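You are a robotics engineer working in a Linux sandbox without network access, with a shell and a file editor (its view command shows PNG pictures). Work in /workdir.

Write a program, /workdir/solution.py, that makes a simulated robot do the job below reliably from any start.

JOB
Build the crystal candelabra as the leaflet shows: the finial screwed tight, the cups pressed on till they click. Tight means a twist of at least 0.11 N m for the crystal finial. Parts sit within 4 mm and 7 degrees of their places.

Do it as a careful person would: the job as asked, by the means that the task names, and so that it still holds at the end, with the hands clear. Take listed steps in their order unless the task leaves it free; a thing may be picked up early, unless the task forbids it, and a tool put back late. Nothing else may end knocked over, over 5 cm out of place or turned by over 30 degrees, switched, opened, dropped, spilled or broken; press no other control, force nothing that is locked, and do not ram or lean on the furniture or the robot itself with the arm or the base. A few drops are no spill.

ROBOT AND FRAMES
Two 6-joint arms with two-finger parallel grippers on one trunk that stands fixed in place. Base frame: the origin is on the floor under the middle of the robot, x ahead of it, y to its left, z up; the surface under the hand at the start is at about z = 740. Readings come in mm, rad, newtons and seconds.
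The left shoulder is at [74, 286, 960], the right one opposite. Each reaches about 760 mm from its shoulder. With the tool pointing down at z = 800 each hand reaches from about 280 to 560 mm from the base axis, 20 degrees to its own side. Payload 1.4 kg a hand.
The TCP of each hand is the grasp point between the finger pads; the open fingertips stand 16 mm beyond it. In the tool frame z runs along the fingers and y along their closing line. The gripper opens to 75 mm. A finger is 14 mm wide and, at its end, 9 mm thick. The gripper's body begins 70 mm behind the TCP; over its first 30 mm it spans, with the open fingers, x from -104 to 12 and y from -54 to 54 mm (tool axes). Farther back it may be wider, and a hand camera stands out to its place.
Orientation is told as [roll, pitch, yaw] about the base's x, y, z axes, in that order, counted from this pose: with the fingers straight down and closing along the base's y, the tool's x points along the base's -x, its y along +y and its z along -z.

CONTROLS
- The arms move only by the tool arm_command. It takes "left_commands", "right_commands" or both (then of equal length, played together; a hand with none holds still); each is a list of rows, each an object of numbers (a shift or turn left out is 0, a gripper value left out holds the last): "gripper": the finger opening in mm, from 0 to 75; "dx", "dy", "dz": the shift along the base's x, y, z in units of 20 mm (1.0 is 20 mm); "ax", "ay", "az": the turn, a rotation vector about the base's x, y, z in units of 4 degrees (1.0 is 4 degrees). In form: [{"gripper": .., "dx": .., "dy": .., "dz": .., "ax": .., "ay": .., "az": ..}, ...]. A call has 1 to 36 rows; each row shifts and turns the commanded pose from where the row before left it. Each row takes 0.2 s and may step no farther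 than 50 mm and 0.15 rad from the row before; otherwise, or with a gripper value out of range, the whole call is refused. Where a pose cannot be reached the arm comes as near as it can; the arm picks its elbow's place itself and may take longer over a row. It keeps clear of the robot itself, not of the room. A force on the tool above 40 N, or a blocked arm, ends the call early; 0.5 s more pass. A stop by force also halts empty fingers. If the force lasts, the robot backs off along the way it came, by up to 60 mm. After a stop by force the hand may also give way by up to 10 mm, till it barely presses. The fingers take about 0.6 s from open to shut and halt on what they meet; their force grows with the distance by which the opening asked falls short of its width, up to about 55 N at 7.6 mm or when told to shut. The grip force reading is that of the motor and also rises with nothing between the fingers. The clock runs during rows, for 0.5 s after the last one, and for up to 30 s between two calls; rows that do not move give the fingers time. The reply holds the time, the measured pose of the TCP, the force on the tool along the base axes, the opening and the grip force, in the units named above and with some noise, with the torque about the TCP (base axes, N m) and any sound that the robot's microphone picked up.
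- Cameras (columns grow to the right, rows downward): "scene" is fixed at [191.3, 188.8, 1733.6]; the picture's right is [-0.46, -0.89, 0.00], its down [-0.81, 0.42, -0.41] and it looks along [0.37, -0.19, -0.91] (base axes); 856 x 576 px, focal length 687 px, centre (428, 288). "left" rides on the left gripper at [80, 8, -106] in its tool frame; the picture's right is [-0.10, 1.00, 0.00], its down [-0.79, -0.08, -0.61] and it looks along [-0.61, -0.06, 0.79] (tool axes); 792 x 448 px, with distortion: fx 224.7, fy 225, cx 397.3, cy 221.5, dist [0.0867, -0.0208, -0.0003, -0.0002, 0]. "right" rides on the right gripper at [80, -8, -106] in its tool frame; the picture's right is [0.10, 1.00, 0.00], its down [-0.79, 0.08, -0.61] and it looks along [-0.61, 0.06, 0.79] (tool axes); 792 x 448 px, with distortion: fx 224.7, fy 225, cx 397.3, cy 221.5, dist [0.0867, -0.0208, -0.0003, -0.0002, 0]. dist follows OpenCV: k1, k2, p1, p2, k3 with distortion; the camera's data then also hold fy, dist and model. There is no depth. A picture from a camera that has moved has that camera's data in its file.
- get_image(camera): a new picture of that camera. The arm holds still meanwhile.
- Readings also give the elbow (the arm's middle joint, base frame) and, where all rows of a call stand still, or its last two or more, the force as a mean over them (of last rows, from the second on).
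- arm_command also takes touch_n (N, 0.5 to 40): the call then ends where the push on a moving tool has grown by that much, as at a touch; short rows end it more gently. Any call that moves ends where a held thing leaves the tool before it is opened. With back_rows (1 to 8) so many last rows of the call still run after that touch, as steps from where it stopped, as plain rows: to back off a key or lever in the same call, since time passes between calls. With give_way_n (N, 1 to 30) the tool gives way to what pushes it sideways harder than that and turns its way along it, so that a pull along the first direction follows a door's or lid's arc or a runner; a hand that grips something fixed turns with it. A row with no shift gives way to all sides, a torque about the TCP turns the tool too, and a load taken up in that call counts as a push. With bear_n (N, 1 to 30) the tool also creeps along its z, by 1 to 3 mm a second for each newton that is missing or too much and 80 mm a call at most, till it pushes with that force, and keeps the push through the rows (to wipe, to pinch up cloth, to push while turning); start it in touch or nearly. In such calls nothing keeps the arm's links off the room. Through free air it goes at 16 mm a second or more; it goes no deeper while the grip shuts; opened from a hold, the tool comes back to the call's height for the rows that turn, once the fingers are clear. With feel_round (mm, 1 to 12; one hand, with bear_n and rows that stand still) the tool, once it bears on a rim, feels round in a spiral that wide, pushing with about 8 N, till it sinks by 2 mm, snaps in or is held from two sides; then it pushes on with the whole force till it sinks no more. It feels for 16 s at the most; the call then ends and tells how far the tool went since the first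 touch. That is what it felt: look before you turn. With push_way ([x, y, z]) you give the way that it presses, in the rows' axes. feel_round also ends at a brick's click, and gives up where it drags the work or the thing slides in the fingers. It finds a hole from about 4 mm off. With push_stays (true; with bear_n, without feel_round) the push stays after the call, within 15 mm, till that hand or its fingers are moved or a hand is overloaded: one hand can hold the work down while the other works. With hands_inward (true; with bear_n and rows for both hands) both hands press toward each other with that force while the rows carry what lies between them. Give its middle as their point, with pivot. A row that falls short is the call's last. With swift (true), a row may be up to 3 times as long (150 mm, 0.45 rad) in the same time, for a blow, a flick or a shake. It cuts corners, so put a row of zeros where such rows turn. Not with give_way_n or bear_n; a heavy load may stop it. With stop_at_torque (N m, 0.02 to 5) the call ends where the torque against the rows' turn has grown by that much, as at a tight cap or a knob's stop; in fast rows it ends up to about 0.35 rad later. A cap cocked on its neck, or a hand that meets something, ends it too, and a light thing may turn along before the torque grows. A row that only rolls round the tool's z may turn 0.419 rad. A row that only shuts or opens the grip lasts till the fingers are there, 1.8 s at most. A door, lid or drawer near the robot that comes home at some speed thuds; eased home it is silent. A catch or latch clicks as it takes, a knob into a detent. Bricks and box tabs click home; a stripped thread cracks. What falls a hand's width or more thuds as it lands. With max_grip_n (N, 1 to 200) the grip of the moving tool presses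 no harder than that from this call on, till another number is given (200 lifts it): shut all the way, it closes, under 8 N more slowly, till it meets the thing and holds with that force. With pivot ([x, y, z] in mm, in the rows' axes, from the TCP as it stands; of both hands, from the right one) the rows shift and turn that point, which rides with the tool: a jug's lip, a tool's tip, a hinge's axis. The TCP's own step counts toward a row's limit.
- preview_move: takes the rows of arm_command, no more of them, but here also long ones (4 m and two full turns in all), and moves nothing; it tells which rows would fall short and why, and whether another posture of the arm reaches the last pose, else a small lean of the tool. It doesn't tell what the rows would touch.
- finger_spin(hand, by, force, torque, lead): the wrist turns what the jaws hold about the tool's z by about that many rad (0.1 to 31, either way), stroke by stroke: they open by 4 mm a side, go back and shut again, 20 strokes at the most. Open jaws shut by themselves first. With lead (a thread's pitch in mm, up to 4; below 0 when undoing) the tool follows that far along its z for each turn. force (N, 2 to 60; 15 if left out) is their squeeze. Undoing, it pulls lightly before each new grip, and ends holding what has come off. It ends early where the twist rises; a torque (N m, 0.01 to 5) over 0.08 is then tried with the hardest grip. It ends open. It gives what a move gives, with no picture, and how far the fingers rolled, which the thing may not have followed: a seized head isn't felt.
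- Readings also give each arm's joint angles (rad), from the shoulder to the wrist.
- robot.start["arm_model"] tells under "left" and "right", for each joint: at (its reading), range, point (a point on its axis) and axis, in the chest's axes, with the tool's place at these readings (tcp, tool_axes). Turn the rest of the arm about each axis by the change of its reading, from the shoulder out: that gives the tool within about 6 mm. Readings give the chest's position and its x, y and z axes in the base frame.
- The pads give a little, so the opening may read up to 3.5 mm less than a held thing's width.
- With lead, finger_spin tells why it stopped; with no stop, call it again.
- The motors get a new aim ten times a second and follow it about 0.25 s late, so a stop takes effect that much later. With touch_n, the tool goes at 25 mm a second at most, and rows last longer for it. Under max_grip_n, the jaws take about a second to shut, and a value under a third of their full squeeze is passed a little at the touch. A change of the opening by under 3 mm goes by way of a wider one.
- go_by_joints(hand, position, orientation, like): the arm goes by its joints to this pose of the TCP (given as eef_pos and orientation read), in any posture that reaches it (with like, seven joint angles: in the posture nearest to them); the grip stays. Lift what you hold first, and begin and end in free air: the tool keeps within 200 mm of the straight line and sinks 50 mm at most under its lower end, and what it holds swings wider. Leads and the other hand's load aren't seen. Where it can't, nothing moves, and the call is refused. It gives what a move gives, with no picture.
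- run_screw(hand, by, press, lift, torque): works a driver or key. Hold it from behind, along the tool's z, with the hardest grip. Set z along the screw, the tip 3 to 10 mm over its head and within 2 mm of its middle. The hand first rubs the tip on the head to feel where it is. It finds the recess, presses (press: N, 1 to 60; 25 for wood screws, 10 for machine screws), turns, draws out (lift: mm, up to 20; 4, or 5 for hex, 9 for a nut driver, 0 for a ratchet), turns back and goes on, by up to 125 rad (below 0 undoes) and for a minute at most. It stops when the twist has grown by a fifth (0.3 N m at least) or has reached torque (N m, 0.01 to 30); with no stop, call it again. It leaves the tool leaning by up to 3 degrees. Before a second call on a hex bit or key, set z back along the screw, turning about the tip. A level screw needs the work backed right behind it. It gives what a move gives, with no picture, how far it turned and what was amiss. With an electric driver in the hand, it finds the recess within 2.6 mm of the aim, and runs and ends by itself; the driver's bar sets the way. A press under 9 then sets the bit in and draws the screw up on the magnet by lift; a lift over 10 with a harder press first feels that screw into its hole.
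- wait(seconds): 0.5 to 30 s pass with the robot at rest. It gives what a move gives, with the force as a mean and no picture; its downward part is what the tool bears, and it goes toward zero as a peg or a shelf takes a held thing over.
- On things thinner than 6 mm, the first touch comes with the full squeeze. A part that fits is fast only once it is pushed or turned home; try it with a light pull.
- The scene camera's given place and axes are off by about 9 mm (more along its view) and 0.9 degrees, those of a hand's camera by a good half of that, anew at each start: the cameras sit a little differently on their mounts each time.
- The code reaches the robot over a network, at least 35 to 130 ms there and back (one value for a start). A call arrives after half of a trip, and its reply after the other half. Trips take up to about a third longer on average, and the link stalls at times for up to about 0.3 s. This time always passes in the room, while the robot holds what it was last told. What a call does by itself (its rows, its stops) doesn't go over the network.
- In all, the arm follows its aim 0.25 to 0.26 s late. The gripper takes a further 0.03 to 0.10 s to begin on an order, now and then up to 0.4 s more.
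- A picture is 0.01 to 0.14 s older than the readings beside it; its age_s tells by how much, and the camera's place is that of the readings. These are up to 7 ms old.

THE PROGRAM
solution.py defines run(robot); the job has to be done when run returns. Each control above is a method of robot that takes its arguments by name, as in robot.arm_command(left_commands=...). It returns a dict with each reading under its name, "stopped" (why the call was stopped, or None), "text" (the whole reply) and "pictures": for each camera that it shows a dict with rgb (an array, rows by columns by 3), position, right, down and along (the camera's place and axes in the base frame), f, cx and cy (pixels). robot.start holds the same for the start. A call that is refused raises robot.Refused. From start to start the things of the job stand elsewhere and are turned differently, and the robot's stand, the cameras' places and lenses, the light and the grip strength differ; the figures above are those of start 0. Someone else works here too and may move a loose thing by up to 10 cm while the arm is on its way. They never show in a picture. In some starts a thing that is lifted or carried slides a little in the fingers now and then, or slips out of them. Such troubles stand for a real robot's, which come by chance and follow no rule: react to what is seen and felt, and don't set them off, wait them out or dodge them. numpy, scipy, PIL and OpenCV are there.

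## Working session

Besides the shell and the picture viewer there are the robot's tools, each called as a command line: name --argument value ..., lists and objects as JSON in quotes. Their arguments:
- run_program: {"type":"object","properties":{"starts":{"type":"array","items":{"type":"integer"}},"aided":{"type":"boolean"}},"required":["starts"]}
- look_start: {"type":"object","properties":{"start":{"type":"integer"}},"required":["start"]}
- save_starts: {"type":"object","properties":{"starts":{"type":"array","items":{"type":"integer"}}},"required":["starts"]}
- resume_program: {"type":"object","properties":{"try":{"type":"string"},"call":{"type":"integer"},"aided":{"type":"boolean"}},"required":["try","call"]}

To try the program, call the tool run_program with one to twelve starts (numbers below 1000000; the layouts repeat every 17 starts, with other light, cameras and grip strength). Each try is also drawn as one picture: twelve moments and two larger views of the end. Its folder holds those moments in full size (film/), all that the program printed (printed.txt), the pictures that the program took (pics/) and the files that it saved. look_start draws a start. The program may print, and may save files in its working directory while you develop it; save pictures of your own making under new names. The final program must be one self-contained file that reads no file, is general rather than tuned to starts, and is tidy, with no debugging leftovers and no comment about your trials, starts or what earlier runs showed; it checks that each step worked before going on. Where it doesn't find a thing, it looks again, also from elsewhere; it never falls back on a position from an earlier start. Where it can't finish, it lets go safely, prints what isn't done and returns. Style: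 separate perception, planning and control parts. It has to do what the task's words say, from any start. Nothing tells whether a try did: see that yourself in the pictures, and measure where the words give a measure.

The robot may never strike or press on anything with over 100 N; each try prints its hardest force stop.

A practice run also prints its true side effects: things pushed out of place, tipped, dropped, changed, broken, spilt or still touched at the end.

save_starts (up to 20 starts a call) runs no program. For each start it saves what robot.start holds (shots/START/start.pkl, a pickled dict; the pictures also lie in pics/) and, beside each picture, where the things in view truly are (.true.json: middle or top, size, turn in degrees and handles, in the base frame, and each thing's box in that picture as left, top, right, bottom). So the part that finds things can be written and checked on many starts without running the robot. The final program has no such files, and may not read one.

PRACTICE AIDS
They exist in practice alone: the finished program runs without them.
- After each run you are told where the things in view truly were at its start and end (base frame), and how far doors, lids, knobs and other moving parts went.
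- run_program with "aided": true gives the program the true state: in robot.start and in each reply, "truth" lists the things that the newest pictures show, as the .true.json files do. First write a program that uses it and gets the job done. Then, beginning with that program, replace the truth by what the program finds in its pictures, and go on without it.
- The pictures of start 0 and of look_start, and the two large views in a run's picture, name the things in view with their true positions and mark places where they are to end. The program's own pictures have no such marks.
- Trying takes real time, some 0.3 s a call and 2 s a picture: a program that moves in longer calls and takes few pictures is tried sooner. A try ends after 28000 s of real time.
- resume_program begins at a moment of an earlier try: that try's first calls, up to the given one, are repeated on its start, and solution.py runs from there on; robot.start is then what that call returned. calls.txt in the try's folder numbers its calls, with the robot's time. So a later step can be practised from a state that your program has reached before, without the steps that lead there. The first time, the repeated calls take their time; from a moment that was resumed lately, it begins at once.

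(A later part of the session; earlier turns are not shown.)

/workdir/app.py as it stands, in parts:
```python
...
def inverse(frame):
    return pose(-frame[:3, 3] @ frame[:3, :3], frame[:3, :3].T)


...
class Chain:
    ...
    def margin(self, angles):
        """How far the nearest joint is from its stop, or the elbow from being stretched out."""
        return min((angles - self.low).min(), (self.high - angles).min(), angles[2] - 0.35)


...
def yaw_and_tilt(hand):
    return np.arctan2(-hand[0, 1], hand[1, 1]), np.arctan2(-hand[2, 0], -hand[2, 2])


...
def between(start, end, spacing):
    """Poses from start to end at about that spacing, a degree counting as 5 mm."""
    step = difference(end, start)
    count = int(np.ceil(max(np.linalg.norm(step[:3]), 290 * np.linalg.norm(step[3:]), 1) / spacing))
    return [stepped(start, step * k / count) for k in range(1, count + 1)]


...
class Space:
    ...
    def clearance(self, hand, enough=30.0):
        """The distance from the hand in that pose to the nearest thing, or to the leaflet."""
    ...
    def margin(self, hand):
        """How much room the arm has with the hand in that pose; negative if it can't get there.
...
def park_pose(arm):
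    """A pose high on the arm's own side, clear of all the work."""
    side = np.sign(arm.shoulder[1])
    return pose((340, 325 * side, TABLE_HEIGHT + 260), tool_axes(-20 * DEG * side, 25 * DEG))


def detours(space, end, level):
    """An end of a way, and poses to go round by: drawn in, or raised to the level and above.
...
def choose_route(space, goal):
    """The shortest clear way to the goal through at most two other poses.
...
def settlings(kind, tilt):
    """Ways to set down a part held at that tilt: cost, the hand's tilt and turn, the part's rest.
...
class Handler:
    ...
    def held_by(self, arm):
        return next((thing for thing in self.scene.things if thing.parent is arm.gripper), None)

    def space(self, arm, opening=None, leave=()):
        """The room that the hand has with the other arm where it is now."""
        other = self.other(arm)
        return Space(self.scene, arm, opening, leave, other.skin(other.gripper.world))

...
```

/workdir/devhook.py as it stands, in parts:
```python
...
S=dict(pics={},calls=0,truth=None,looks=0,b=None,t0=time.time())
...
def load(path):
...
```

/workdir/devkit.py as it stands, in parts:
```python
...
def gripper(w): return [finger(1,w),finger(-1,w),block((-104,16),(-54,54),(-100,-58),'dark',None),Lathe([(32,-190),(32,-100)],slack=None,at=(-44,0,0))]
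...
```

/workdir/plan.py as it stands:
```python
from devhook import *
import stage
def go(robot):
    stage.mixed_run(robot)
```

```bash
cd /workdir && cat src/35_find.py; cat devhook.py brief.py t25.py
```

```text
def calibrate_mount(gripper, views):
    """Finds where the camera truly sits on the hand, from the outlines of the open fingers."""
    camera, marks = gripper.camera, gripper.fingers + [gripper.rail]
    stated, results = gripper.stated_mount, []
    for x, z in ((0, 0), (-7, 0), (7, 0), (0, -9), (0, 9), (-7, 9), (7, 9), (-7, -9), (7, -9)):
        camera.local = shifted(stated, (x, 0, z))
        outlines = fit(views, marks, {camera: freedom(6, 0.4, 0.4)}, (40, 20, 10, 4), clear=True)
        results.append((min(mean_support(outlines, mark) for mark in marks), camera.local))
    camera.local = pose(max(results, key=first)[1][:3, 3], stated[:3, :3])
    outlines = fit(views, marks, {camera: freedom(6, 0.4, 0.4)}, (5, 3), clear=True)
    return min(mean_support(outlines, finger) for finger in gripper.fingers)


def is_anchored(outline, mat):
    """Whether the picture bears out the camera's pose, by the mat or by the things as a whole."""
    return max(outline.quality(), mean_support([outline], mat)) > 0.46


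def register(arm, view, mat, things, others):
    """Fits the hand's pose to its view of the mat and the things.

    Where that fails it is sought more widely, and if found, the arm forgets what it had learnt.
    """
    def attempt(frame, slack, reaches):
        hand.world = frame
        return fit([view], [mat] + things, {hand: slack}, reaches, others)[0]

    hand, expected, doubt = arm.gripper, arm.gripper.world, arm.doubt()
    wide = doubt[:3].max() + 200 * doubt[3:].max() > 9
    if is_anchored(attempt(expected, doubt, (30, 16, 8) if wide else (14, 7)), mat):
        return
    fitted, finds = hand.world, []
    for tilt, k in [(0, 0), *itertools.product((6, 12), range(6))]:
        frame = turned(expected, tilt * DEG * heading(k * np.pi / 3), hand.camera.position)
        outline = attempt(frame, freedom(15, 4, 4), (50, 25, 12, 6))
        if outline.quality() > 0.47 and verdict([outline], mat) >= 0:
            finds.append((outline.quality(), hand.world))
    hand.world = max(finds, key=first)[1] if finds else fitted
    if finds:
        arm.forget()


def rough_mat(views, height):
    """The pose at which a mat of its size covers the most felt in the views, or None."""
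    points = []
    for view in views:
        mask = np.uint8(view.colours['felt'] > 0.6)
        mask = cv2.morphologyEx(mask, cv2.MORPH_OPEN, np.ones((5, 5)))
        rows, columns = np.nonzero(mask[::3, ::3])
        if len(rows):
            points.append(view.on_level(3 * np.c_[columns, rows], height)[:, :2])
    if sum(map(len, points)) < 300:
        return None
    points, cell, best = np.vstack(points), 8.0, (0, None)
    middle, bins = np.median(points, axis=0), np.arange(-75.5, 76) * cell
    for yaw in np.arange(-90, 90, 3) * DEG:
        axes = turn(UP * yaw)[:2, :2]
        felt = np.float32(np.histogram2d(*((points - middle) @ axes).T, bins)[0] > 0)
        cover = cv2.blur(felt, tuple(int(n) for n in MAT_SIZE[::-1] / cell))
        cover = cv2.GaussianBlur(cover, (0, 0), 2)
        if cover.max() > best[0]:
            centre = (np.array(np.unravel_index(cover.argmax(), cover.shape)) - 75) * cell
            best = (cover.max(), upright(*middle + axes @ centre, height, yaw))
    return best[1]


def sweep(view, body, places, blind, tolerance):
    """With the body at each place: how many rim points the view bears out, and should show."""
    found, expected = np.zeros((2, len(places)))
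    home = body.world
    tiles = np.unique(np.round(places[:, :2] / 80), axis=0, return_inverse=True)[1].ravel()
    for tile in np.unique(tiles):
        chosen = np.nonzero(tiles == tile)[0]
        body.world = pose(places[chosen].mean(axis=0), home[:3, :3])
        outline = Outline(view, [body], spacing=4, clear=len(body.solids) < 3)
        rim = np.nonzero(outline.rim & (outline.colour != ''))[0]
        rim = rim[::len(rim) // 70 + 1]
        if not len(rim):
            continue
        pixels = view.project(outline.points[rim] + (places[chosen] - body.position)[:, None])
        reach = 1 + tolerance * np.linalg.norm(outline.rate[rim], axis=1, keepdims=True)
        across = outline.normal[rim] * reach
        inner, outer = view.read(view.rgb, pixels - across), view.read(view.rgb, pixels + across)
        contrast = ((inner - outer) ** 2).sum(axis=2)
        trust = contrast / (contrast + (8 + 0.1 * inner.mean(axis=2)) ** 2)
        for colour in set(outline.colour[rim]):
            mine = outline.colour[rim] == colour
            inside = view.read(view.colours[colour], (pixels - across)[:, mine])
            outside = view.read(view.colours[colour], (pixels + across)[:, mine])
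            trust[:, mine] *= inside * (1 - 0.7 * outside)
        seen = view.shows(pixels) * (1 - view.read(blind, pixels))
        found[chosen], expected[chosen] = (trust * seen).sum(axis=1), seen.sum(axis=1)
    body.world = home
    return found, expected


def blind_spots(view, bodies):
    """An image that is 1 where one of the bodies stands before the mat."""
    step = 4
    pixels = np.stack(np.meshgrid(*(np.arange(0, n, step) + 1.5 for n in view.size)), -1)
    ends = view.camera.position + 2000 * unit(view.rays(pixels))
    hidden = view.hidden(ends, bodies).reshape(pixels.shape[:2])
    return cv2.resize(np.float32(hidden), tuple(view.size))


def coverage(views, blinds, marks, places):
    """For the marks, points with a colour each, shifted to each place: the share that show it."""
    found, expected = np.zeros((2, len(places)))
    for view, blind in zip(views, blinds):
        for point, colour in marks:
            pixels = view.project(places + point)
            u, v = np.clip(pixels.round(), 0, view.size - 1).astype(int).T
            seen = view.shows(pixels) * (1 - blind[v, u])
            found += seen * view.colours[colour][v, u]
            expected += seen
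    return found / (expected + 0.25 * len(marks))


def marks_in(kind, frame, count):
    """So many points inside a thing of the kind in that pose, each with its colour."""
    marks = [(point, solid.colour) for solid in kind.solids if solid.colour
             for point in place(frame, solid.centre + 0.6 * (solid.skin() - solid.centre))]
    return [marks[int(i)] for i in np.linspace(0, len(marks) - 1, count + 2)[1:-1]]


def grid_step(kind):
    return float(np.clip(kind.radius / 15, 3, 7))


def grid(kind, floor, area):
    """Places on the floor, within a half length and a half width of its origin."""
    x, y = np.meshgrid(*(np.arange(-half, half, grid_step(kind)) for half in area))
    return place(floor, np.c_[x.ravel(), y.ravel(), np.zeros(x.size)])


def attitudes(kind, lean):
    """The poses that a thing of the kind can have over a place, with that lean."""
    if np.sin(lean) > 0.1:
        yaws = np.arange(0, 2 * np.pi, 10 / kind.height)
    else:
        yaws = np.arange(0, kind.yaw_period or 1e-6, grid_step(kind) / kind.radius)
    return [upright(0, 0, 0, yaw) @ kind.resting(lean) for yaw in yaws]


def likely_poses(views, blinds, kind, places, frames):
    """Of a kind's poses over the places, those that suit the views best, each with its score."""
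    if len(frames) > 1:
        main = kind.solids[-1 if kind is FINIAL else 0]
        middle = UP * place(frames[0], main.centre)[2]
        fitting = coverage(views, blinds, [(middle, main.colour)], places)
        if main.colour == 'pale':
            fitting *= coverage(views, blinds, [(middle, 'odd')], places)
        places = places[np.argsort(-fitting)[:700]]
    count = 24 if kind.yaw_period else 8
    covered = np.array([coverage(views, blinds, marks_in(kind, frame, count), places)
                        for frame in frames])
    least = 0.22 if kind.sunk else 0.3
    if len(frames) > 1:
        least = np.sort(covered, axis=None)[-40 if kind.yaw_period else -3000]
    guesses = []
    for frame, likely in zip(frames, covered >= least):
        if likely.any():
            origins = places[likely] + frame[:3, 3]
            found, expected = np.sum([sweep(view, kind.body(frame), origins, blind,
                                            0.55 * grid_step(kind))
                                      for view, blind in zip(views, blinds)], axis=0)
            scores = found / (expected + 12)
            guesses += [(scores[i], pose(origins[i], frame[:3, :3]))
                        for i in np.argsort(-scores)[:900]]
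    return sorted(guesses, key=first, reverse=True)


def alike(kind, a, b):
    """Whether two poses of a thing are too close to be worth trying both."""
    apart = np.linalg.norm(kind.middle(a) - kind.middle(b))
    return apart < np.clip(kind.radius, 14, 40) and a[:3, 2] @ b[:3, 2] > 0.9


def candidates(views, blinds, kind, places, others, lean=0.0):
    """Bodies of the kind, with that lean on one of the places, each with how well it is seen."""
    frames = attitudes(kind, lean)
    slack = freedom(grid_step(kind), 0, 5 * (len(frames) > 1), lift=0)
    results, tried = [], []
    for score, frame in likely_poses(views, blinds, kind, places, frames):
        if len(results) >= 3 * kind.count + 4 or score < 0.12:
            break
        if not any(alike(kind, frame, other) for other in tried):
            fits = []
            for reaches in [(6, 3), (24, 12, 6, 3)] if kind.yaw_period else [(6, 3)]:
                body = kind.body(frame)
                outlines = fit(views, [body], {body: slack}, reaches, others)
                fits.append(((score + mean_support(outlines, body)) / 2, body))
            results.append(max(fits, key=first))
            tried += [frame, results[-1][1].world]
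    return results


def slips_of(part):
    """Poses in the hand that a part may have after sliding down between the pads."""
    return [inverse(part.parent.world) @ raised(part.world, -slid) for slid in (4, 8, 12, 17, 23)]


def topplings_of(part):
    """Other poses in which a part on the floor could be resting at the same place."""
    kind = part.kind
    middle = kind.middle(part.world)
    floor = upright(*middle[:2], kind.lowest(part.world), azimuth(part.world[:3, 2]))
    if kind.height > 4 * kind.radius:
        return [turned(part.world, UP * np.pi, middle)]
    return [floor @ upright(0, 0, 0, yaw) @ kind.resting(lean) for lean in kind.rests
            for yaw in np.arange(0, 360 if np.sin(lean) > 0.1 else 1, 45) * DEG]
import os,pickle,time,json,traceback,glob,sys
import numpy as np, cv2
import app
from app import *
np.set_printoptions(precision=1,suppress=True,linewidth=200)
U=np.r_[1,1,1,DEG,DEG,DEG]
S=dict(pics={},calls=0,truth=None,looks=0,b=None,t0=time.time())
LOG=None
def log(*a):
    print(*a,file=LOG,flush=True)
def say(*a):
    print(*a); log('##',*a)
app.print=say
S['aim']={}
_play=Arm.play
def play(self,aims,*a,**k):
    S['aim'][self.side]=aims[-1]; return _play(self,aims,*a,**k)
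Arm.play=play
class Spy:
    def __init__(s,r): s.r=r; s.start=r.start; s.Refused=r.Refused; S['truth']=r.start.get('truth')
    def __getattr__(s,name):
        f=getattr(s.r,name)
        def call(**k):
            rep=f(**k); S['calls']+=1
            if rep.get('truth'): S['truth']=rep['truth']
            if name!='get_image':
                for h in('left','right'):
                    if h+'_commands' in k or k.get('hand')==h or name=='wait':
                        rows=k.get(h+'_commands',[]); d=np.array([[r.get(x,0) for x in('dx','dy','dz','ax','ay','az')] for r in rows]).reshape(-1,6).sum(0)*np.repeat([20,4],3)
                        arm=[a for a in S['b'].arms if a.side==h][0] if S['b'] else None
                        rd=pose(rep[h+'_eef_pos'],Rotation.from_euler('xyz',rep[h+'_orientation']).as_matrix()@FINGERS_DOWN)
                        log(f"{S['calls']} t{rep['t']} {h[0]} n{len(rows)} d{d} at{rd[:3,3]} lag{difference(rd,S['aim'].get(h,rd))/U} F{rep[h+'_contact_force']} T{rep[h+'_ft_torque']} w{rep[h+'_width']} g{rep[h+'_grip_force']}",{a:b for a,b in k.items() if 'commands' not in a} or '',rep['stopped'] or '',[l for l in rep['text'].split('\n') if not l.startswith(('t:','left_','right_','chest')) and 'joints allow' not in l] or '')
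                S.setdefault('replies',[]).append((S['calls'],k,{a:b for a,b in rep.items() if a!='pictures'}))
            return rep
        return call
def paint(o,k=2):
    im=cv2.resize(o.view.rgb.astype(np.uint8),None,fx=k,fy=k,interpolation=cv2.INTER_CUBIC)
    pts,e,w=o.misfit(.6)
    for (u,v),ww in zip(o.view.project(pts),w): cv2.circle(im,(int((u+.5)*k*8-4),int((v+.5)*k*8-4)),7,(0,255,0) if ww>.4 else (255,60,60),-1,cv2.LINE_AA,3)
    return im[::-1,::-1]
KEY={'foot':'foot','crown':'crown'}
def true_err(body,foot):
    T=S['truth']
    if not T or foot is None: return ''
    f=[t for t in T if 'foot' in t['name']]; c=[t for t in T if body.name in t['name']]
    if not f or not c: return ''
    mine=place(body.world,UP*body.kind.height/2)-place(foot.world,UP*90)
    t=min(c,key=lambda t:np.linalg.norm(np.subtract(t['centre'],f[0]['centre'])-mine))
    return f"err{mine-np.subtract(t['centre'],f[0]['centre'])} true{t['centre']} tilt{t['tilt']} yaw{t['yaw']}"
def dump(obj,path):
    b=S['b']; r=b.link.robot; rd=b.link.readings; b.link.robot=None; b.link.readings={k:v for k,v in rd.items() if k!='pictures'}
    class P(pickle.Pickler):
        def persistent_id(s,o):
            if isinstance(o,Kind): return [k for k,v in vars(app).items() if v is o][0]
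            if isinstance(o,(Lathe,Hull)):
                for k,v in vars(app).items():
                    if isinstance(v,Kind) and any(o is x for x in v.solids): return (k,[o is x for x in v.solids].index(True))
    with open(path,'wb') as f: P(f).dump(obj)
    b.link.robot=r; b.link.readings=rd
def load(path):
    class Q(pickle.Unpickler):
        def find_class(s,m,n): return type('Stance',(),{}) if n=='Stance' else super().find_class(m,n)
        def persistent_load(s,p):
            if isinstance(p,str): return getattr(app,p)
            L=getattr(app,p[0]).solids; return L[min(p[1],len(L)-1)]
    obj=Q(open(path,'rb')).load()
    b=obj[0] if isinstance(obj,tuple) else obj
    if 'kit' not in b.scene.__dict__:
        sc=b.scene; old=sc.__dict__.pop('things'); sc.kit=list(old); sc.missing=[]; sc.refuted=[]
        for k in (FOOT,RACK)+LEAFLET_ORDER:
            for _ in range(k.count-sum(t.kind is k for t in old)): sc.kit.append(k.body(np.eye(4))); sc.missing.append(sc.kit[-1])
        sc.kit.sort(key=lambda t:((FOOT,RACK)+LEAFLET_ORDER).index(t.kind))
        sc.foot,sc.rack,sc.crown=(next(t for t in sc.kit if t.kind is k) for k in (FOOT,RACK,CROWN))
        sc.seats,sc.holes=leaflet_seats(sc.foot,sc.crown),rack_holes(sc.rack); b.worker=b.arms[1]; b.tours=1; b.seat=sc.seats[0]
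        for t in sc.kit: t.fixed=t.kind in (FINIAL,CUP) and t.parent in (sc.foot,sc.crown)
    for t in b.scene.kit: t.solids=list(t.kind.solids)
    for a in b.arms: a.__dict__.setdefault('tried',[])
    b.scene.__dict__.setdefault('upset',set()); b.link.__dict__.setdefault('clicked',False); b.link.__dict__.setdefault('near_misses',0)
    return obj
_look=Scene.look; _pic=Link.picture
def picture(self,c):
    p=_pic(self,c); S['pics'][c]=dict(p); return p
def look(self,arms,loose=None,*a,**k):
    S['looks']+=1; n=S['looks']; S['pics']={}; pred=[x.gripper.world for x in arms]; before={b:b.local.copy() for b in loose or {}}; t=time.process_time()
    dump((S['b'],arms,loose,a,k,S['truth']),f'looks/{n:03d}.pkl')
    out=_look(self,arms,loose,*a,**k); t=time.process_time()-t
    for c,p in S['pics'].items(): p['rgb']=cv2.imencode('.png',p['rgb'],[cv2.IMWRITE_PNG_COMPRESSION,1])[1]
    pickle.dump((S['pics'],S['truth']),open(f'looks/{n:03d}.pics','wb'))
    cv2.imwrite(f'looks/{n:03d}.jpg',np.vstack([paint(o) for o in out])[...,::-1],[cv2.IMWRITE_JPEG_QUALITY,88])
    log(f"  LOOK {n} cpu{t:.1f}",*[f"{x.side[0]} q{o.misfit(.6)[2].mean():.2f}/{len(o.points)} d{difference(x.gripper.world,p)/U}" for x,o,p in zip(arms,out,pred)])
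    foot=self.foot if self.foot in self.things else None
    low=[f"{t.name.split()[-1]}@{t.position[0]:.0f},{t.position[1]:.0f}:{mean_support(out,t):.2f}/{sum(o.support(t)[1] for o in out)}" for t in self.things if verdict(out,t)<1 and sum(o.support(t)[1] for o in out)>=16]
    if low: log('     LOW',*low)
    for b in loose or {}:
        par=b.parent.world if b.parent else np.eye(4)
        log(f"     {b.name}",*[f"{o.support(b)[0]:.2f}/{o.support(b)[1]}" for o in out],f"moved{difference(b.world,par@before[b])/U} +-{b.doubt/U} at{b.position} lean{lean_of(b.world)/DEG:.1f}",true_err(b,foot) if b is not foot else [ (t['centre'],t['yaw'],t['tilt']) for t in S['truth'] or [] if 'foot' in t['name']])
    return out
def checkpoint(name):
    dump(S['b'],f"state_{S['calls']}_{name}.pkl"); say('checkpoint',name,'call',S['calls'],'t',S['b'].link.readings['t'],'real',round(time.time()-S['t0']))
def resume(robot,run,call):
    f=glob.glob(f'/workdir/runs/{run:03d}_*/state_{call}_*.pkl')[0]; b=load(f); b.link.robot=robot; S['calls']=call; S['b']=b
    if 'left_eef_pos' in robot.start: b.link.readings=robot.start
    b.link.heard=[]
    for a in b.arms:
        d=a.deviation
        if 'flanks' not in d.__dict__:
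            import scipy.linalg
            d.flanks=np.zeros(3); d.state=np.r_[d.BACKLASH,d.state]; d.covariance=scipy.linalg.block_diag(np.diag(d.LASTING[:3]**2),d.covariance)
    return b
def main(robot):
    global LOG
    LOG=open('dev.log','w'); os.makedirs('looks',exist_ok=True); Scene.look=look; Link.picture=picture; S['t0']=time.time()
    g={}; exec(open('/workdir/plan.py').read(),g)
    try: g['go'](Spy(robot))
    except Exception: say(traceback.format_exc())
    finally:
        pickle.dump(S.get('replies',[]),open('replies.pkl','wb'))
        if S['b']: checkpoint('end')

def wrap(cls,name,pre=None,post=None):
    f=getattr(cls,name)
    def g(self,*a,**k):
        if pre: pre(self,*a,**k)
        r=f(self,*a,**k)
        if post: post(self,r,*a,**k)
        return r
    setattr(cls,name,g)
def _init(self,r,*a): S['b']=self
wrap(Builder,'__init__',post=_init)
def _fill(self,r,seat):
    dump(self,f"state_{S['calls']}_{seat.kind.name.split()[-1]}.pkl")
    log('##',seat.kind.name.split()[-1],self.worker.side[0],f"t{S.get('tilt',0):.0f} c{S['calls']} {self.link.readings['t']:.0f}s in{S.get('in')}")
wrap(Builder,'complete',post=_fill)
def _stock(self,r,views,least,fallen): log('## stock',[t.name for t in self.missing],[(t.name.split()[-1],t.position.round().tolist(),round(lean_of(t.world)/DEG)) for t in S['missing'] if t not in self.missing])
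def _stock0(self,views,least,fallen):
    S['missing']=list(self.missing); keep=[(v.rgb,v.colours) for v in views]
    for v in views: v.rgb=v.rgb.astype(np.uint8); v.colours=None
    dump((S['b'],views,least,fallen,S['truth']),f"looks/stock_{S['calls']}.pkl")
    for v,k in zip(views,keep): v.rgb,v.colours=k
wrap(Scene,'take_stock',_stock0,_stock)
def _e0(self,arm,part,seat): S['in']=S['calls']; S['tilt']=yaw_and_tilt(inverse(part.local))[1]/DEG; log('## enter')
def _e1(self,r,arm,part,seat): S['in']=S['calls']-S['in']; log('## entered',part.position-seat.point(seat.depth))
wrap(Builder,'enter',_e0,_e1)
wrap(Builder,'recover',pre=lambda self,n:dump(self,f"state_{S['calls']}_trouble.pkl"))
wrap(Handler,'locate',pre=lambda self,t:log('## pick',t.part.name,t.part.position,'lean',round(lean_of(t.part.world)/DEG),t.arm.side,np.degrees(yaw_and_tilt(t.arm.gripper.world))))
wrap(Handler,'grasp',pre=lambda self,t:t.rough and say('NIP',t.part.name,t.part.position[:2].round(),'lean',round(lean_of(t.part.world)/DEG),t.arm.side[0],np.degrees(yaw_and_tilt(t.poses[-1])).round(),'roll',round(np.arcsin(t.poses[-1][2,1])/DEG),'skew',round(np.arcsin(t.poses[-1][:3,1]@t.part.world[:3,2])/DEG)))
wrap(Handler,'set_down',pre=lambda self,arm:self.held_by(arm) and say('set down',self.held_by(arm).name,'held at',round(yaw_and_tilt(inverse(self.held_by(arm).local))[1]/DEG)))
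wrap(Builder,'crown_turn',post=lambda self,r,*a,**k:log('## twist',round(r/DEG,1)))
wrap(Scene,'follow',pre=lambda self,v,t:S.update(was=t.position.copy()),post=lambda self,r,v,t:(say if r and np.linalg.norm(S['was']-t.position)>8 else log)('follow',t.name,S['was'],r,t.position))

# ---- deliberate drops for practice
def let_fall(arm,aims,share,*a,**k):
    n=max(1,int(round(share*len(aims)))); b=S['b']; part=b.held_by(arm)
    steps=[difference(q,p)/np.repeat([20,4*DEG],3) for p,q in zip([arm.aim]+aims,aims)][:n+2]
    rows=[dict(zip(('dx','dy','dz','ax','ay','az'),map(float,s))) for s in steps]
    rows[min(n,len(rows)-1)]['gripper']=float(part.kind.width+9)
    b.link.command(**{arm.side+'_commands':rows}); b.link.command(**{arm.side+'_commands':[{'gripper':0.0}]})
    arm.aim=aims[len(rows)-1]; arm.refresh(); say('LET FALL',part.name,arm.gripper.position)
    b.link.readings=dict(b.link.readings,text=b.link.readings['text']+'\nthe held thing left the tool')
    raise Trouble('the held thing left the tool (practice)')
def arm_falls(when):
    """when: dict kind -> list of shares (or None) for successive carries"""
    inner=Arm.play; _travel=Handler.travel
    def travel(self,arm,*a,**k):
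        p=self.held_by(arm); S['fall']=when[p.kind].pop(0) if p and when.get(p.kind) else None
        S['faller']=arm
        try: return _travel(self,arm,*a,**k)
        finally: S['fall']=None
    def play(self,aims,*a,**k):
        if S.get('fall') is not None and self is S['faller']: return let_fall(self,aims,S['fall'])
        return inner(self,aims,*a,**k)
    Handler.travel=travel; Arm.play=play
def all_truth():
    return S.setdefault('all',{})

def teleport(arm,hand):
    reading,angles=arm._solve(hand); assert angles is not None
    rd=arm.link.readings=dict(arm.link.readings); s=arm.side
    rd[s+'_eef_pos']=reading[:3,3]; rd[s+'_orientation']=Rotation.from_matrix(reading[:3,:3]@FINGERS_DOWN).as_euler('xyz')
    q=np.array(rd[s+'_joint angles'],float); q[arm.chain.used]=angles; rd[s+'_joint angles']=q; arm.aim=reading; arm.refresh()
def revive(views):
    for v in views: v.rgb=v.rgb.astype(np.float32); v.colours=v._classify()
    return views
import sys,re
# compact view of a dev.log: brief.py RUN FROM TO (call numbers)
run,a,b=sys.argv[1],int(sys.argv[2]),int(sys.argv[3]); cur=0
import glob
for l in open(glob.glob(f'/workdir/runs/{run}*/dev.log')[0] if '_' in run else run):
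    m=re.match(r'(\d+) t([\d.]+) (\w) n(\d+) d\[(.*?)\] at\[(.*?)\] lag\[(.*?)\] F\[(.*?)\] T\[(.*?)\] w(\S+) g(\S+)(.*)',l)
    if m:
        cur=int(m[1]); f=lambda s,k=3:' '.join(s.split()[:k])
        l=f"{m[1]}{m[3]} n{m[4]} d {f(m[5])} at {f(m[6])} lag {f(m[7])} Fz {m[8].split()[-1]} w{m[10]}{re.sub(r'.stops so far: \d+.','',m[12]).replace('[]','').rstrip()[:150]}"
    elif l.startswith('     ') and 'LOW' not in l:
        if not any(k in l for k in sys.argv[4:]) and sys.argv[4:]: continue
        l=re.sub(r' \+-\[.*?\]','',l)
    elif l.startswith('  LOOK'): l=re.sub(r' cpu\S+| d\[.*?\]','',l)
    if a<=cur<=b: print(re.sub(r' +',' ',l.rstrip()))
from t13 import *
_cr=app.choose_route
def cr(space,goal):
    try: return _cr(space,goal)
    except Trouble:
        arm=space.arm; st=arm.gripper.world
        print('  NO ROUTE',arm.side,'held',S['b'].held_by(arm) and 1,'from',st[:3,3],np.degrees(yaw_and_tilt(st)),'c%.1f m%.2f'%(space.clearance(st),space.margin(st)),'to',goal[:3,3],np.degrees(yaw_and_tilt(goal)),'c%.1f m%.2f'%(space.clearance(goal),space.margin(goal)))
        lv=max(st[2,3],goal[2,3])
        for end in (st,goal):
            print('    ',[ (np.round(d[:3,3]-end[:3,3]).astype(int).tolist(),round(min(space.clearance(h) for h in between(end,d,10))),round(float(space.margin(d)),2)) for d in detours(space,end,lv)[1:]])
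        raise
app.choose_route=cr
C=[(CANDLE,0,411,10,5),(FINIAL,180,615,15,-15),(CUP,0,503,-81,33),(CANDLE,90,449,95,-156),(FINIAL,90,458,-91,130)]
for i in sys.argv[1:]: case(*C[int(i)])
```

```bash
cd /workdir && sed -n '118,172p' src/70_job.py; cat runs/039_start413/printed.txt | head -40; echo ------; cat runs/039_start410/printed.txt | head -40; cat t13.py
```

```text
            if min(fits) > 0.5 - 0.05 * attempt and self.scene.find_mat(views):
                return
            for arm in self.arms:
                arm.move([turned(park_pose(arm), (0, 6 * DEG * attempt, 0))], grip=FULL_OPENING)
            pictures = {arm.side: self.link.picture(arm.side) for arm in self.arms}
        raise Impasse('the fingers and the mat are not made out')

    def search(self):
        """Looks over the mat from one place after another, until nothing is missing."""
        for least in (0.42, 0.36, 0.33, Scene.SEEN):
            views = []
            for arm in self.arms:
                for hand in lookouts(self.scene, arm, self.tours):
                    self.travel(arm, hand, None if self.held_by(arm) else 20)
                    views.append(self.scene.snapshot(arm))
            self.scene.take_stock(views, least, fallen=bool(self.scene.upset) or self.tours > 3)
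            self.tours += 1
            if not self.scene.missing:
                return

    def confirm(self, outlines, things, least=0):
        """Raises trouble where one of the things does not get at least that verdict."""
        for thing in things:
            if thing in self.scene.things and verdict(outlines, thing) < least:
                self.scene.lose(thing)
                raise Trouble(f'the {thing.name} is not seen where it was')

    def observe(self, part, slip, arms=None):
        """Looks how the part lies in the hand or on its seat, and how the candelabra stands.

        Slip is how far the part may be from where it is thought to be. Returns the verdict on it.
        """
        foot, crown = self.scene.foot, self.scene.crown
        loose = {foot: freedom(1, 0.25, lift=0),
                 part: freedom(slip, 0.3 * slip, slip if part.kind.yaw_period else 0)}
        if crown.parent is foot and part is not crown:
            loose[crown] = freedom(0.4, 0.4, 2)
        guesses = {part: slips_of(part)} if is_held(part) else None
        outlines = self.scene.look(arms or self.arms, loose, guesses=guesses)
        self.confirm(outlines, [thing for thing in loose if thing is not part and arms is None])
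        return verdict(outlines, part)

    def locate(self, taking):
        """Takes a close look at a part that is about to be taken.

        A camera that is low over the mat can't tell how far away it is, so the other one helps.
        """
        arm, part, arms = taking.arm, taking.part, [taking.arm]
        kind, lying = part.kind, abs(part.world[2, 2]) < 0.97
        sight = unit(kind.middle(part.world) - arm.gripper.camera.position)
        if part.parent is None and sight[2] > -0.37:
            self.watch(arm, taking.poses, taking.opening, place(part.world, kind.skin[::8]))
            arms = self.arms
        slack = freedom(4, 0, 6 if lying else 3 if kind.yaw_period else 0,
                        lift=3 if part.parent in (self.scene.foot, self.scene.crown) else 0)
staging trouble the left hand has no clear way
set down white taper candle held at 60
Traceback (most recent call last):
  File "/workdir/app.py", line 2180, in travel
    way = choose_route(self.space(arm, max(grip or 0, arm.width)), goal)
  File "/workdir/app.py", line 1580, in choose_route
    raise Trouble(f'the {arm.side} hand has no clear way')
app.Trouble: the left hand has no clear way

During handling of the above exception, another exception occurred:

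Traceback (most recent call last):
  File "/workdir/stage.py", line 51, in mixed_run
    try: stage(b,kind,lying,rng,used)
         ~~~~~^^^^^^^^^^^^^^^^^^^^^^^
  File "/workdir/stage.py", line 20, in stage
    b.approach(arm,[raised(hand,55),hand]); b.observe(part,2.5,[arm])
    ~~~~~~~~~~^^^^^^^^^^^^^^^^^^^^^^^^^^^^
  File "/workdir/app.py", line 2197, in approach
    self.travel(arm, poses[0], grip)
    ~~~~~~~~~~~^^^^^^^^^^^^^^^^^^^^^
  File "/workdir/app.py", line 2185, in travel
    way = choose_route(self.space(arm, max(grip or 0, arm.width)), goal)
  File "/workdir/app.py", line 1580, in choose_route
    raise Trouble(f'the {arm.side} hand has no clear way')
app.Trouble: the left hand has no clear way

During handling of the above exception, another exception occurred:

Traceback (most recent call last):
  File "/workdir/devhook.py", line 114, in main
    try: g['go'](Spy(robot))
         ~~~~~~~^^^^^^^^^^^^
  File "<string>", line 4, in go
  File "/workdir/stage.py", line 52, in mixed_run
    except Trouble as t: say('staging trouble',t); b.withdraw(b.seat); b.set_down(b.worker)
                                                                       ~~~~~~~~~~^^^^^^^^^^
  File "/workdir/devhook.py", line 124, in g
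    r=f(self,*a,**k)
  File "/workdir/app.py", line 2323, in set_down
------
staging trouble the left hand has no clear way
set down candle cup held at 36
falls {'candle cup': [0.23125432120933165], 'rhinestone spacer': [0.2541033274658886]}
LET FALL rhinestone spacer [388.2 211.  944.2]
A step did not work: the held thing left the tool (practice).
LET FALL candle cup [382.8  51.1 937.4]
A step did not work: the held thing left the tool (practice).
The candelabra is built.
checkpoint end call 797 t 1426.7 real 4500
# offline: plan the handling of a part lying anywhere
from devhook import *
def fake_move(self,poses,pace=30,grip=None,push=0,corners=False,**k):
    for h in poses:
        for g in between(self.gripper.world,h,60):
            if self._solve(g)[1] is None: raise Trouble('unreachable in move')
            teleport(self,g)
    if grip is not None: self.set_grip(grip)
def fake_grip(self,w,**k):
    self.link.readings[self.side+'_width']=w if w else S['kind'].width; self.refresh()
Arm.move=fake_move; Arm.set_grip=fake_grip; Arm.steer=lambda self,b,goal,*a:teleport(self,shifted(self.gripper.world,goal-b.position))
Scene.look=lambda *a,**k:None; Handler.confirm=lambda *a,**k:None; Handler.observe=lambda *a:1
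story=[]
def search(self):
    for p in list(self.scene.missing):
        k=p.kind; a=p.world[:3,2]; lean=min(list(k.rests)+([np.pi-r for r in k.rests] if k in BEADS else []),key=lambda r:abs(r-lean_of(p.world))); c=place(p.world,UP*k.height/2)
        p.world=upright(c[0],c[1],self.scene.level,np.arctan2(a[1],a[0]))@k.resting(lean); self.scene.missing.remove(p)
        story.append(f'rest{lean/DEG:.0f}@{c[0]:.0f},{c[1]:.0f},az{np.arctan2(a[1],a[0])/DEG:.0f}')
    for arm in self.arms: self.park(arm)
Handler.search=search; app.print=lambda *a:None
import devhook; devhook.say=devhook.log=lambda *a:None
_ct=choose_taking
def ct(sc,parts):
    r=_ct(sc,parts)
    if r is None: raise Trouble('no hand can take')
    y,t=np.degrees(yaw_and_tilt(r.poses[-1])); S['kind']=r.part.kind
    story.append(f"{r.arm.side[0]}(y{y:.0f},t{t:.0f},th{yaw_and_tilt(r.grip)[1]/DEG:.0f}{',back' if r.way_out[2]<.9 else ''}{',narrow' if r.opening<r.part.kind.width+15 else ''}{',NIP%.0f'%(np.arcsin(r.poses[-1][2,1])/DEG) if r.rough else ''})"); return r
app.choose_taking=ct
def case(kind,lean,x,y,az):
    f={BALL:'8_stock',SPACER:'37_bead',BARREL:'67_spacer',FINIAL:'127_crown',DROP:'329_drop'}.get(kind,'372_trouble')
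    b=S['b']=load(f'runs/026_start1/state_{f}.pkl'); sc=b.scene; S['kind']=kind; story.clear()
    def fill(k,keep):
        for s in sorted([s for s in sc.seats if s.kind is k],key=lambda s:-np.linalg.norm(s.point()[:2]))[:4-keep]:
            p=min(sc.spares(k),key=lambda t:np.linalg.norm(t.position[:2])); p.rest_on(s.bearer,s.local); p.fixed=k is CUP
    if kind is CUP: fill(CUP,1)
    if kind is CANDLE: fill(CUP,0); fill(CANDLE,1)
    for arm in b.arms: teleport(arm,park_pose(arm))
    p=sc.spares(kind)[0]; p.rest_on(None); p.world=upright(x,y,sc.level,az*DEG)@kind.resting(lean*DEG)
    if crowded(p,[t for t in sc.things if t is not p]): return None
    t=time.process_time()
    for _ in range(3):
        try: b.fetch(sc.unfinished()[0]); r='OK  '; break
        except (Trouble,Impasse) as e:
            r='FAIL'; story.append(str(e))
            if 'no hand' in str(e): break
    print(r,kind.name.split()[-1],lean,(x,y),'az',az,'cpu%.0f'%(time.process_time()-t),*story,flush=True); return r
if __name__=='__main__':
    rng=np.random.default_rng(int(sys.argv[1]))
    for kind in (CUP,DROP,CANDLE,FINIAL,BARREL,CUP,DROP,CANDLE)*int(sys.argv[2]):
        while 1:
            u=rng.uniform(); src={CUP:(455,-230),DROP:(480,-230),CANDLE:(480,-230),FINIAL:(383,-230),BARREL:(390,150)}[kind]
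            x,y=(np.array(src)*(1-u)+u*np.array([450,-30])+rng.normal(0,25,2)).round().astype(int).tolist()
            if case(kind,round(rng.choice(kind.rests)/DEG),x,y,int(rng.integers(-180,180))): break
```

```bash
cd /workdir && export OMP_NUM_THREADS=1 OPENBLAS_NUM_THREADS=1; python3 brief.py 039_start413 0 60 | cut -c1-220; ls runs/039_start413 runs/039_start413/looks
```

```text
1l n7 d 119.9 154.9 -6. at 383.3 223.9 964.6 lag -0.7 -0.1 -0.8 Fz 1.6 w20.0
 LOOK 1 l q0.71/219
3l n6 d -17.6 -122.6 -1.6 at 365.8 101.5 964.9 lag -0.6 0.1 1. Fz -0.4 w20.0
 LOOK 2 l q0.69/234
5r n10 d 150.1 259.3 -38.7 at 379.4 -236.5 966.7 lag -2.3 -0.6 0. Fz 0.4 w19.7
 LOOK 3 r q0.70/217
7r n6 d -19.9 123.4 -2.8 at 362. -115. 965.3 lag 0.1 -2.5 1.4 Fz 1.1 w19.7
 LOOK 4 r q0.64/236
## stock [] [('foot', [492.0, -9.0, 748.0], 0), ('rack', [534.0, -236.0, 748.0], 0), ('bead', [386.0, 290.0, 748.0], 0), ('spacer', [386.0, 215.0, 748.0], 0), ('bead', [387.0, 145.0, 748.0], 0), ('crown', [536.0, 226.0, 
9r n8 d -22.4 -208.1 44.2 at 340.8 -320.2 1006.8 lag 1.4 0.5 -1.3 Fz 0.6 w19.7
10l n17 d 242.2 -254.6 -82.7 at 610.1 -150.3 884.6 lag 1.5 2.9 3.4 Fz -0.4 w41.2
## pick white taper candle [ 608.6 -153.7 755.8] lean 0 left [-39.6 60.9]
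 LOOK 5 l q0.67/489
 white taper candle 0.75/85 moved[-0.5 0.3 0. 0. 0. 0. ] at[ 608.1 -153.4 755.8] lean0.3 err[0.6 0.7 0. ] true[610.0, -150.0, 811.0] tilt0 yaw-90.0
12l n8 d -2.6 2.2 -58.1 at 607.5 -149.9 829.3 lag 1.5 1.1 6.2 Fz 1.2 w41.2
13l n2 d 0.6 -2.7 0.7 at 606.4 -151.2 824.2 lag -0.1 2.5 0.4 Fz 1.3 w41.2
14l n1 d 0. 0. 0. at 607.2 -152.1 825. lag 0.7 1.6 1.2 Fz -0.1 w19.9 {'max_grip_n': 40.0}
15l n8 d 0.9 2.1 57.3 at 604.9 -151.1 870.1 lag -2.5 0.6 -11. Fz -0.2 w19.9
follow candle cup [ 454.4 -319.4 747.8] False [ 454.4 -319.4 747.8]
 LOOK 6 l q0.55/543
 LOW cup@454,-319:0.21/21
 foot 0.00/0 moved[0. 0. 0. 0. 0. 0.] at[492.3 -9.1 747.8] lean0.0 [([495.0, -5.0, 838.0], -90.0, 0)]
 white taper candle 0.71/66 moved[ 0.3 -0.8 0.9 -0.9 0.1 -0. ] at[ 605.4 -150.1 801.8] lean1.0 err[1. 3.1 1. ] true[608.0, -149.0, 856.0] tilt1 yaw-91.0
## staging trouble the left hand has no clear way
17l n0 d 0. 0. 0. at 605.8 -150.1 870.5 lag -1.6 1.6 -10.6 Fz -1.3 w19.9 {'seconds': 0.5}
17r n0 d 0. 0. 0. at 340.8 -320.6 1007.1 lag 1.4 0.1 -1. Fz -0.8 w19.7 {'seconds': 0.5}
## set down white taper candle held at 60
## Traceback (most recent call last):
 File "/workdir/app.py", line 2180, in travel
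 way = choose_route(self.space(arm, max(grip or 0, arm.width)), goal)
 File "/workdir/app.py", line 1580, in choose_route
 raise Trouble(f'the {arm.side} hand has no clear way')
app.Trouble: the left hand has no clear way

During handling of the above exception, another exception occurred:

Traceback (most recent call last):
 File "/workdir/stage.py", line 51, in mixed_run
 try: stage(b,kind,lying,rng,used)
 ~~~~~^^^^^^^^^^^^^^^^^^^^^^^
 File "/workdir/stage.py", line 20, in stage
 b.approach(arm,[raised(hand,55),hand]); b.observe(part,2.5,[arm])
 ~~~~~~~~~~^^^^^^^^^^^^^^^^^^^^^^^^^^^^
 File "/workdir/app.py", line 2197, in approach
 self.travel(arm, poses[0], grip)
 ~~~~~~~~~~~^^^^^^^^^^^^^^^^^^^^^
 File "/workdir/app.py", line 2185, in travel
 way = choose_route(self.space(arm, max(grip or 0, arm.width)), goal)
 File "/workdir/app.py", line 1580, in choose_route
 raise Trouble(f'the {arm.side} hand has no clear way')
app.Trouble: the left hand has no clear way

During handling of the above exception, another exception occurred:

Traceback (most recent call last):
 File "/workdir/devhook.py", line 114, in main
 try: g['go'](Spy(robot))
 ~~~~~~~^^^^^^^^^^^^
 File "<string>", line 4, in go
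 File "/workdir/stage.py", line 52, in mixed_run
 except Trouble as t: say('staging trouble',t); b.withdraw(b.seat); b.set_down(b.worker)
 ~~~~~~~~~~^^^^^^^^^^
 File "/workdir/devhook.py", line 124, in g
 r=f(self,*a,**k)
 File "/workdir/app.py", line 2323, in set_down
 high, low = choose_set_down(self.scene, arm, part)
 ~~~~~~~~~~~~~~~^^^^^^^^^^^^^^^^^^^^^^^
 File "/workdir/app.py", line 1697, in choose_set_down
 raise Trouble(f'there is no room to set the {part.name} down')
app.Trouble: there is no room to set the white taper candle down

## checkpoint end call 17 t 62.7 real 269
runs/039_start413:
calls.txt
dev.log
film
film.png
looks
pics
printed.txt
replies.pkl
solution.py
state_17_end.pkl

runs/039_start413/looks:
001.jpg
001.pics
001.pkl
002.jpg
002.pics
002.pkl
003.jpg
003.pics
003.pkl
004.jpg
004.pics
004.pkl
005.jpg
005.pics
005.pkl
006.jpg
006.pics
006.pkl
stock_8.pkl
```

```bash
cd /workdir && export OMP_NUM_THREADS=1 OPENBLAS_NUM_THREADS=1; cat > t40.py <<'E'
from devhook import *
import devhook; devhook.log=devhook.say=lambda *a:None
b=S['b']=load('runs/039_start413/state_17_end.pkl'); sc=b.scene; arm=b.arms[0]
sp=b.space(arm); st=arm.gripper.world
print('start',st[:3,3],sp.clearance(st),sp.margin(st),arm.angles, arm.chain.margin(arm.angles))
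for d in detours(sp,st,st[2,3])[1:]:
    print(np.round(d[:3,3]-st[:3,3]),round(min(sp.clearance(h) for h in between(st,d,10))),round(float(sp.margin(d)),2))
try: print(choose_route(sp,park_pose(arm)))
except Trouble as t: print(t)
part=b.held_by(arm); print(np.degrees(yaw_and_tilt(inverse(part.local))))
for c,t,o,r in settlings(part.kind,yaw_and_tilt(inverse(part.local))[1])[:12]: print(round(c,2),np.degrees([t,o,r]))
E
python3 t40.py
```

```text
start [ 604.6 -147.2  862.3] 8.42279178085407 0.34476418147907295 [0.7 1.2 0.7 0.2 1.5 0. ] 0.34299999999999997
[-265.  472.  143.] -7 0.47
[-54.  44.   0.] 2 0.6
[-108.   89.    0.] -19 0.93
[ 0.  0. 35.] 8 0.23
[-54.  44.  35.] 1 0.99
[-108.   89.   35.] -11 1.0
[ 0.  0. 70.] 8 -0.1
[-54.  44.  70.] 1 0.92
[-108.   89.   70.] 1 1.0
[  0.   0. 120.] 8 -1.0
[-54.  44. 120.] 1 0.77
[-108.   89.  120.] 1 1.0
the left hand has no clear way
[-39.9  59.5]
1.23 [-30.   0.  90.]
1.97 [-30. -40.  90.]
1.97 [-30.  40.  90.]
2.3 [-15.   0.  90.]
3.03 [-15. -40.  90.]
3.03 [-15.  40.  90.]
3.47 [-30. -70.  90.]
3.47 [-30.  70.  90.]
4.54 [-15. -70.  90.]
4.54 [-15.  70.  90.]
5.8 [-30. 100.  90.]
5.8 [ -30. -100.   90.]
```

```bash
cd /workdir && for d in runs/037_*; do echo "== $d"; cat $d/printed.txt | cut -c1-150; done; ls runs | cut -c1-3 | uniq -c | tr '\n' ' '
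```

```text
== runs/037_start5000
A step did not work: the rhinestone spacer is not seen where it was.
The candelabra is built.
== runs/037_start5001
The candelabra is built.
== runs/037_start5002
A step did not work: the crystal finial has been moved.
A step did not work: the crystal finial has been moved.
The candelabra is built.
== runs/037_start5003
The candelabra is built.
== runs/037_start5004
The candelabra is built.
== runs/037_start5005
A step did not work: the candle cup has been moved.
The candelabra is built.
== runs/037_start5006
The candelabra is built.
== runs/037_start5007
The candelabra is built.
== runs/037_start5008
The candelabra is built.
== runs/037_start5009
A step did not work: the candle cup is not seen where it was.
A step did not work: no hand can take the candle cup.
A step did not work: no hand can take the candle cup.
A step did not work: no hand can take the candle cup.
A step did not work: the left hand stopped: left hand out of reach, approached as far as the arm can: row 9 (row 9: the arm would meet the other arm; 
A step did not work: the candle cup is not seen where it was.
A step did not work: no hand can take the candle cup.
A step did not work: no hand can take the candle cup.
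A step did not work: no hand can take the candle cup.
A step did not work: the candle cup is not seen where it was.
Stopping: too many steps did not work.
Not done: candle cup, white taper candle, white taper candle, white taper candle, white taper candle.
== runs/037_start5010
The candelabra is built.
== runs/037_start5011
The candelabra is built.
      1 003       1 005       4 006       1 007       1 008       1 009       1 010       1 011       1 012       1 013       1 014       1 015       1 016       1 017       1 018       1 019       1 020       1 021       1 022       1 023       1 024       1 025       1 026       2 027       1 028       1 029       8 032       1 033      12 034      12 036      12 037       8 038      10 039 # notes
```

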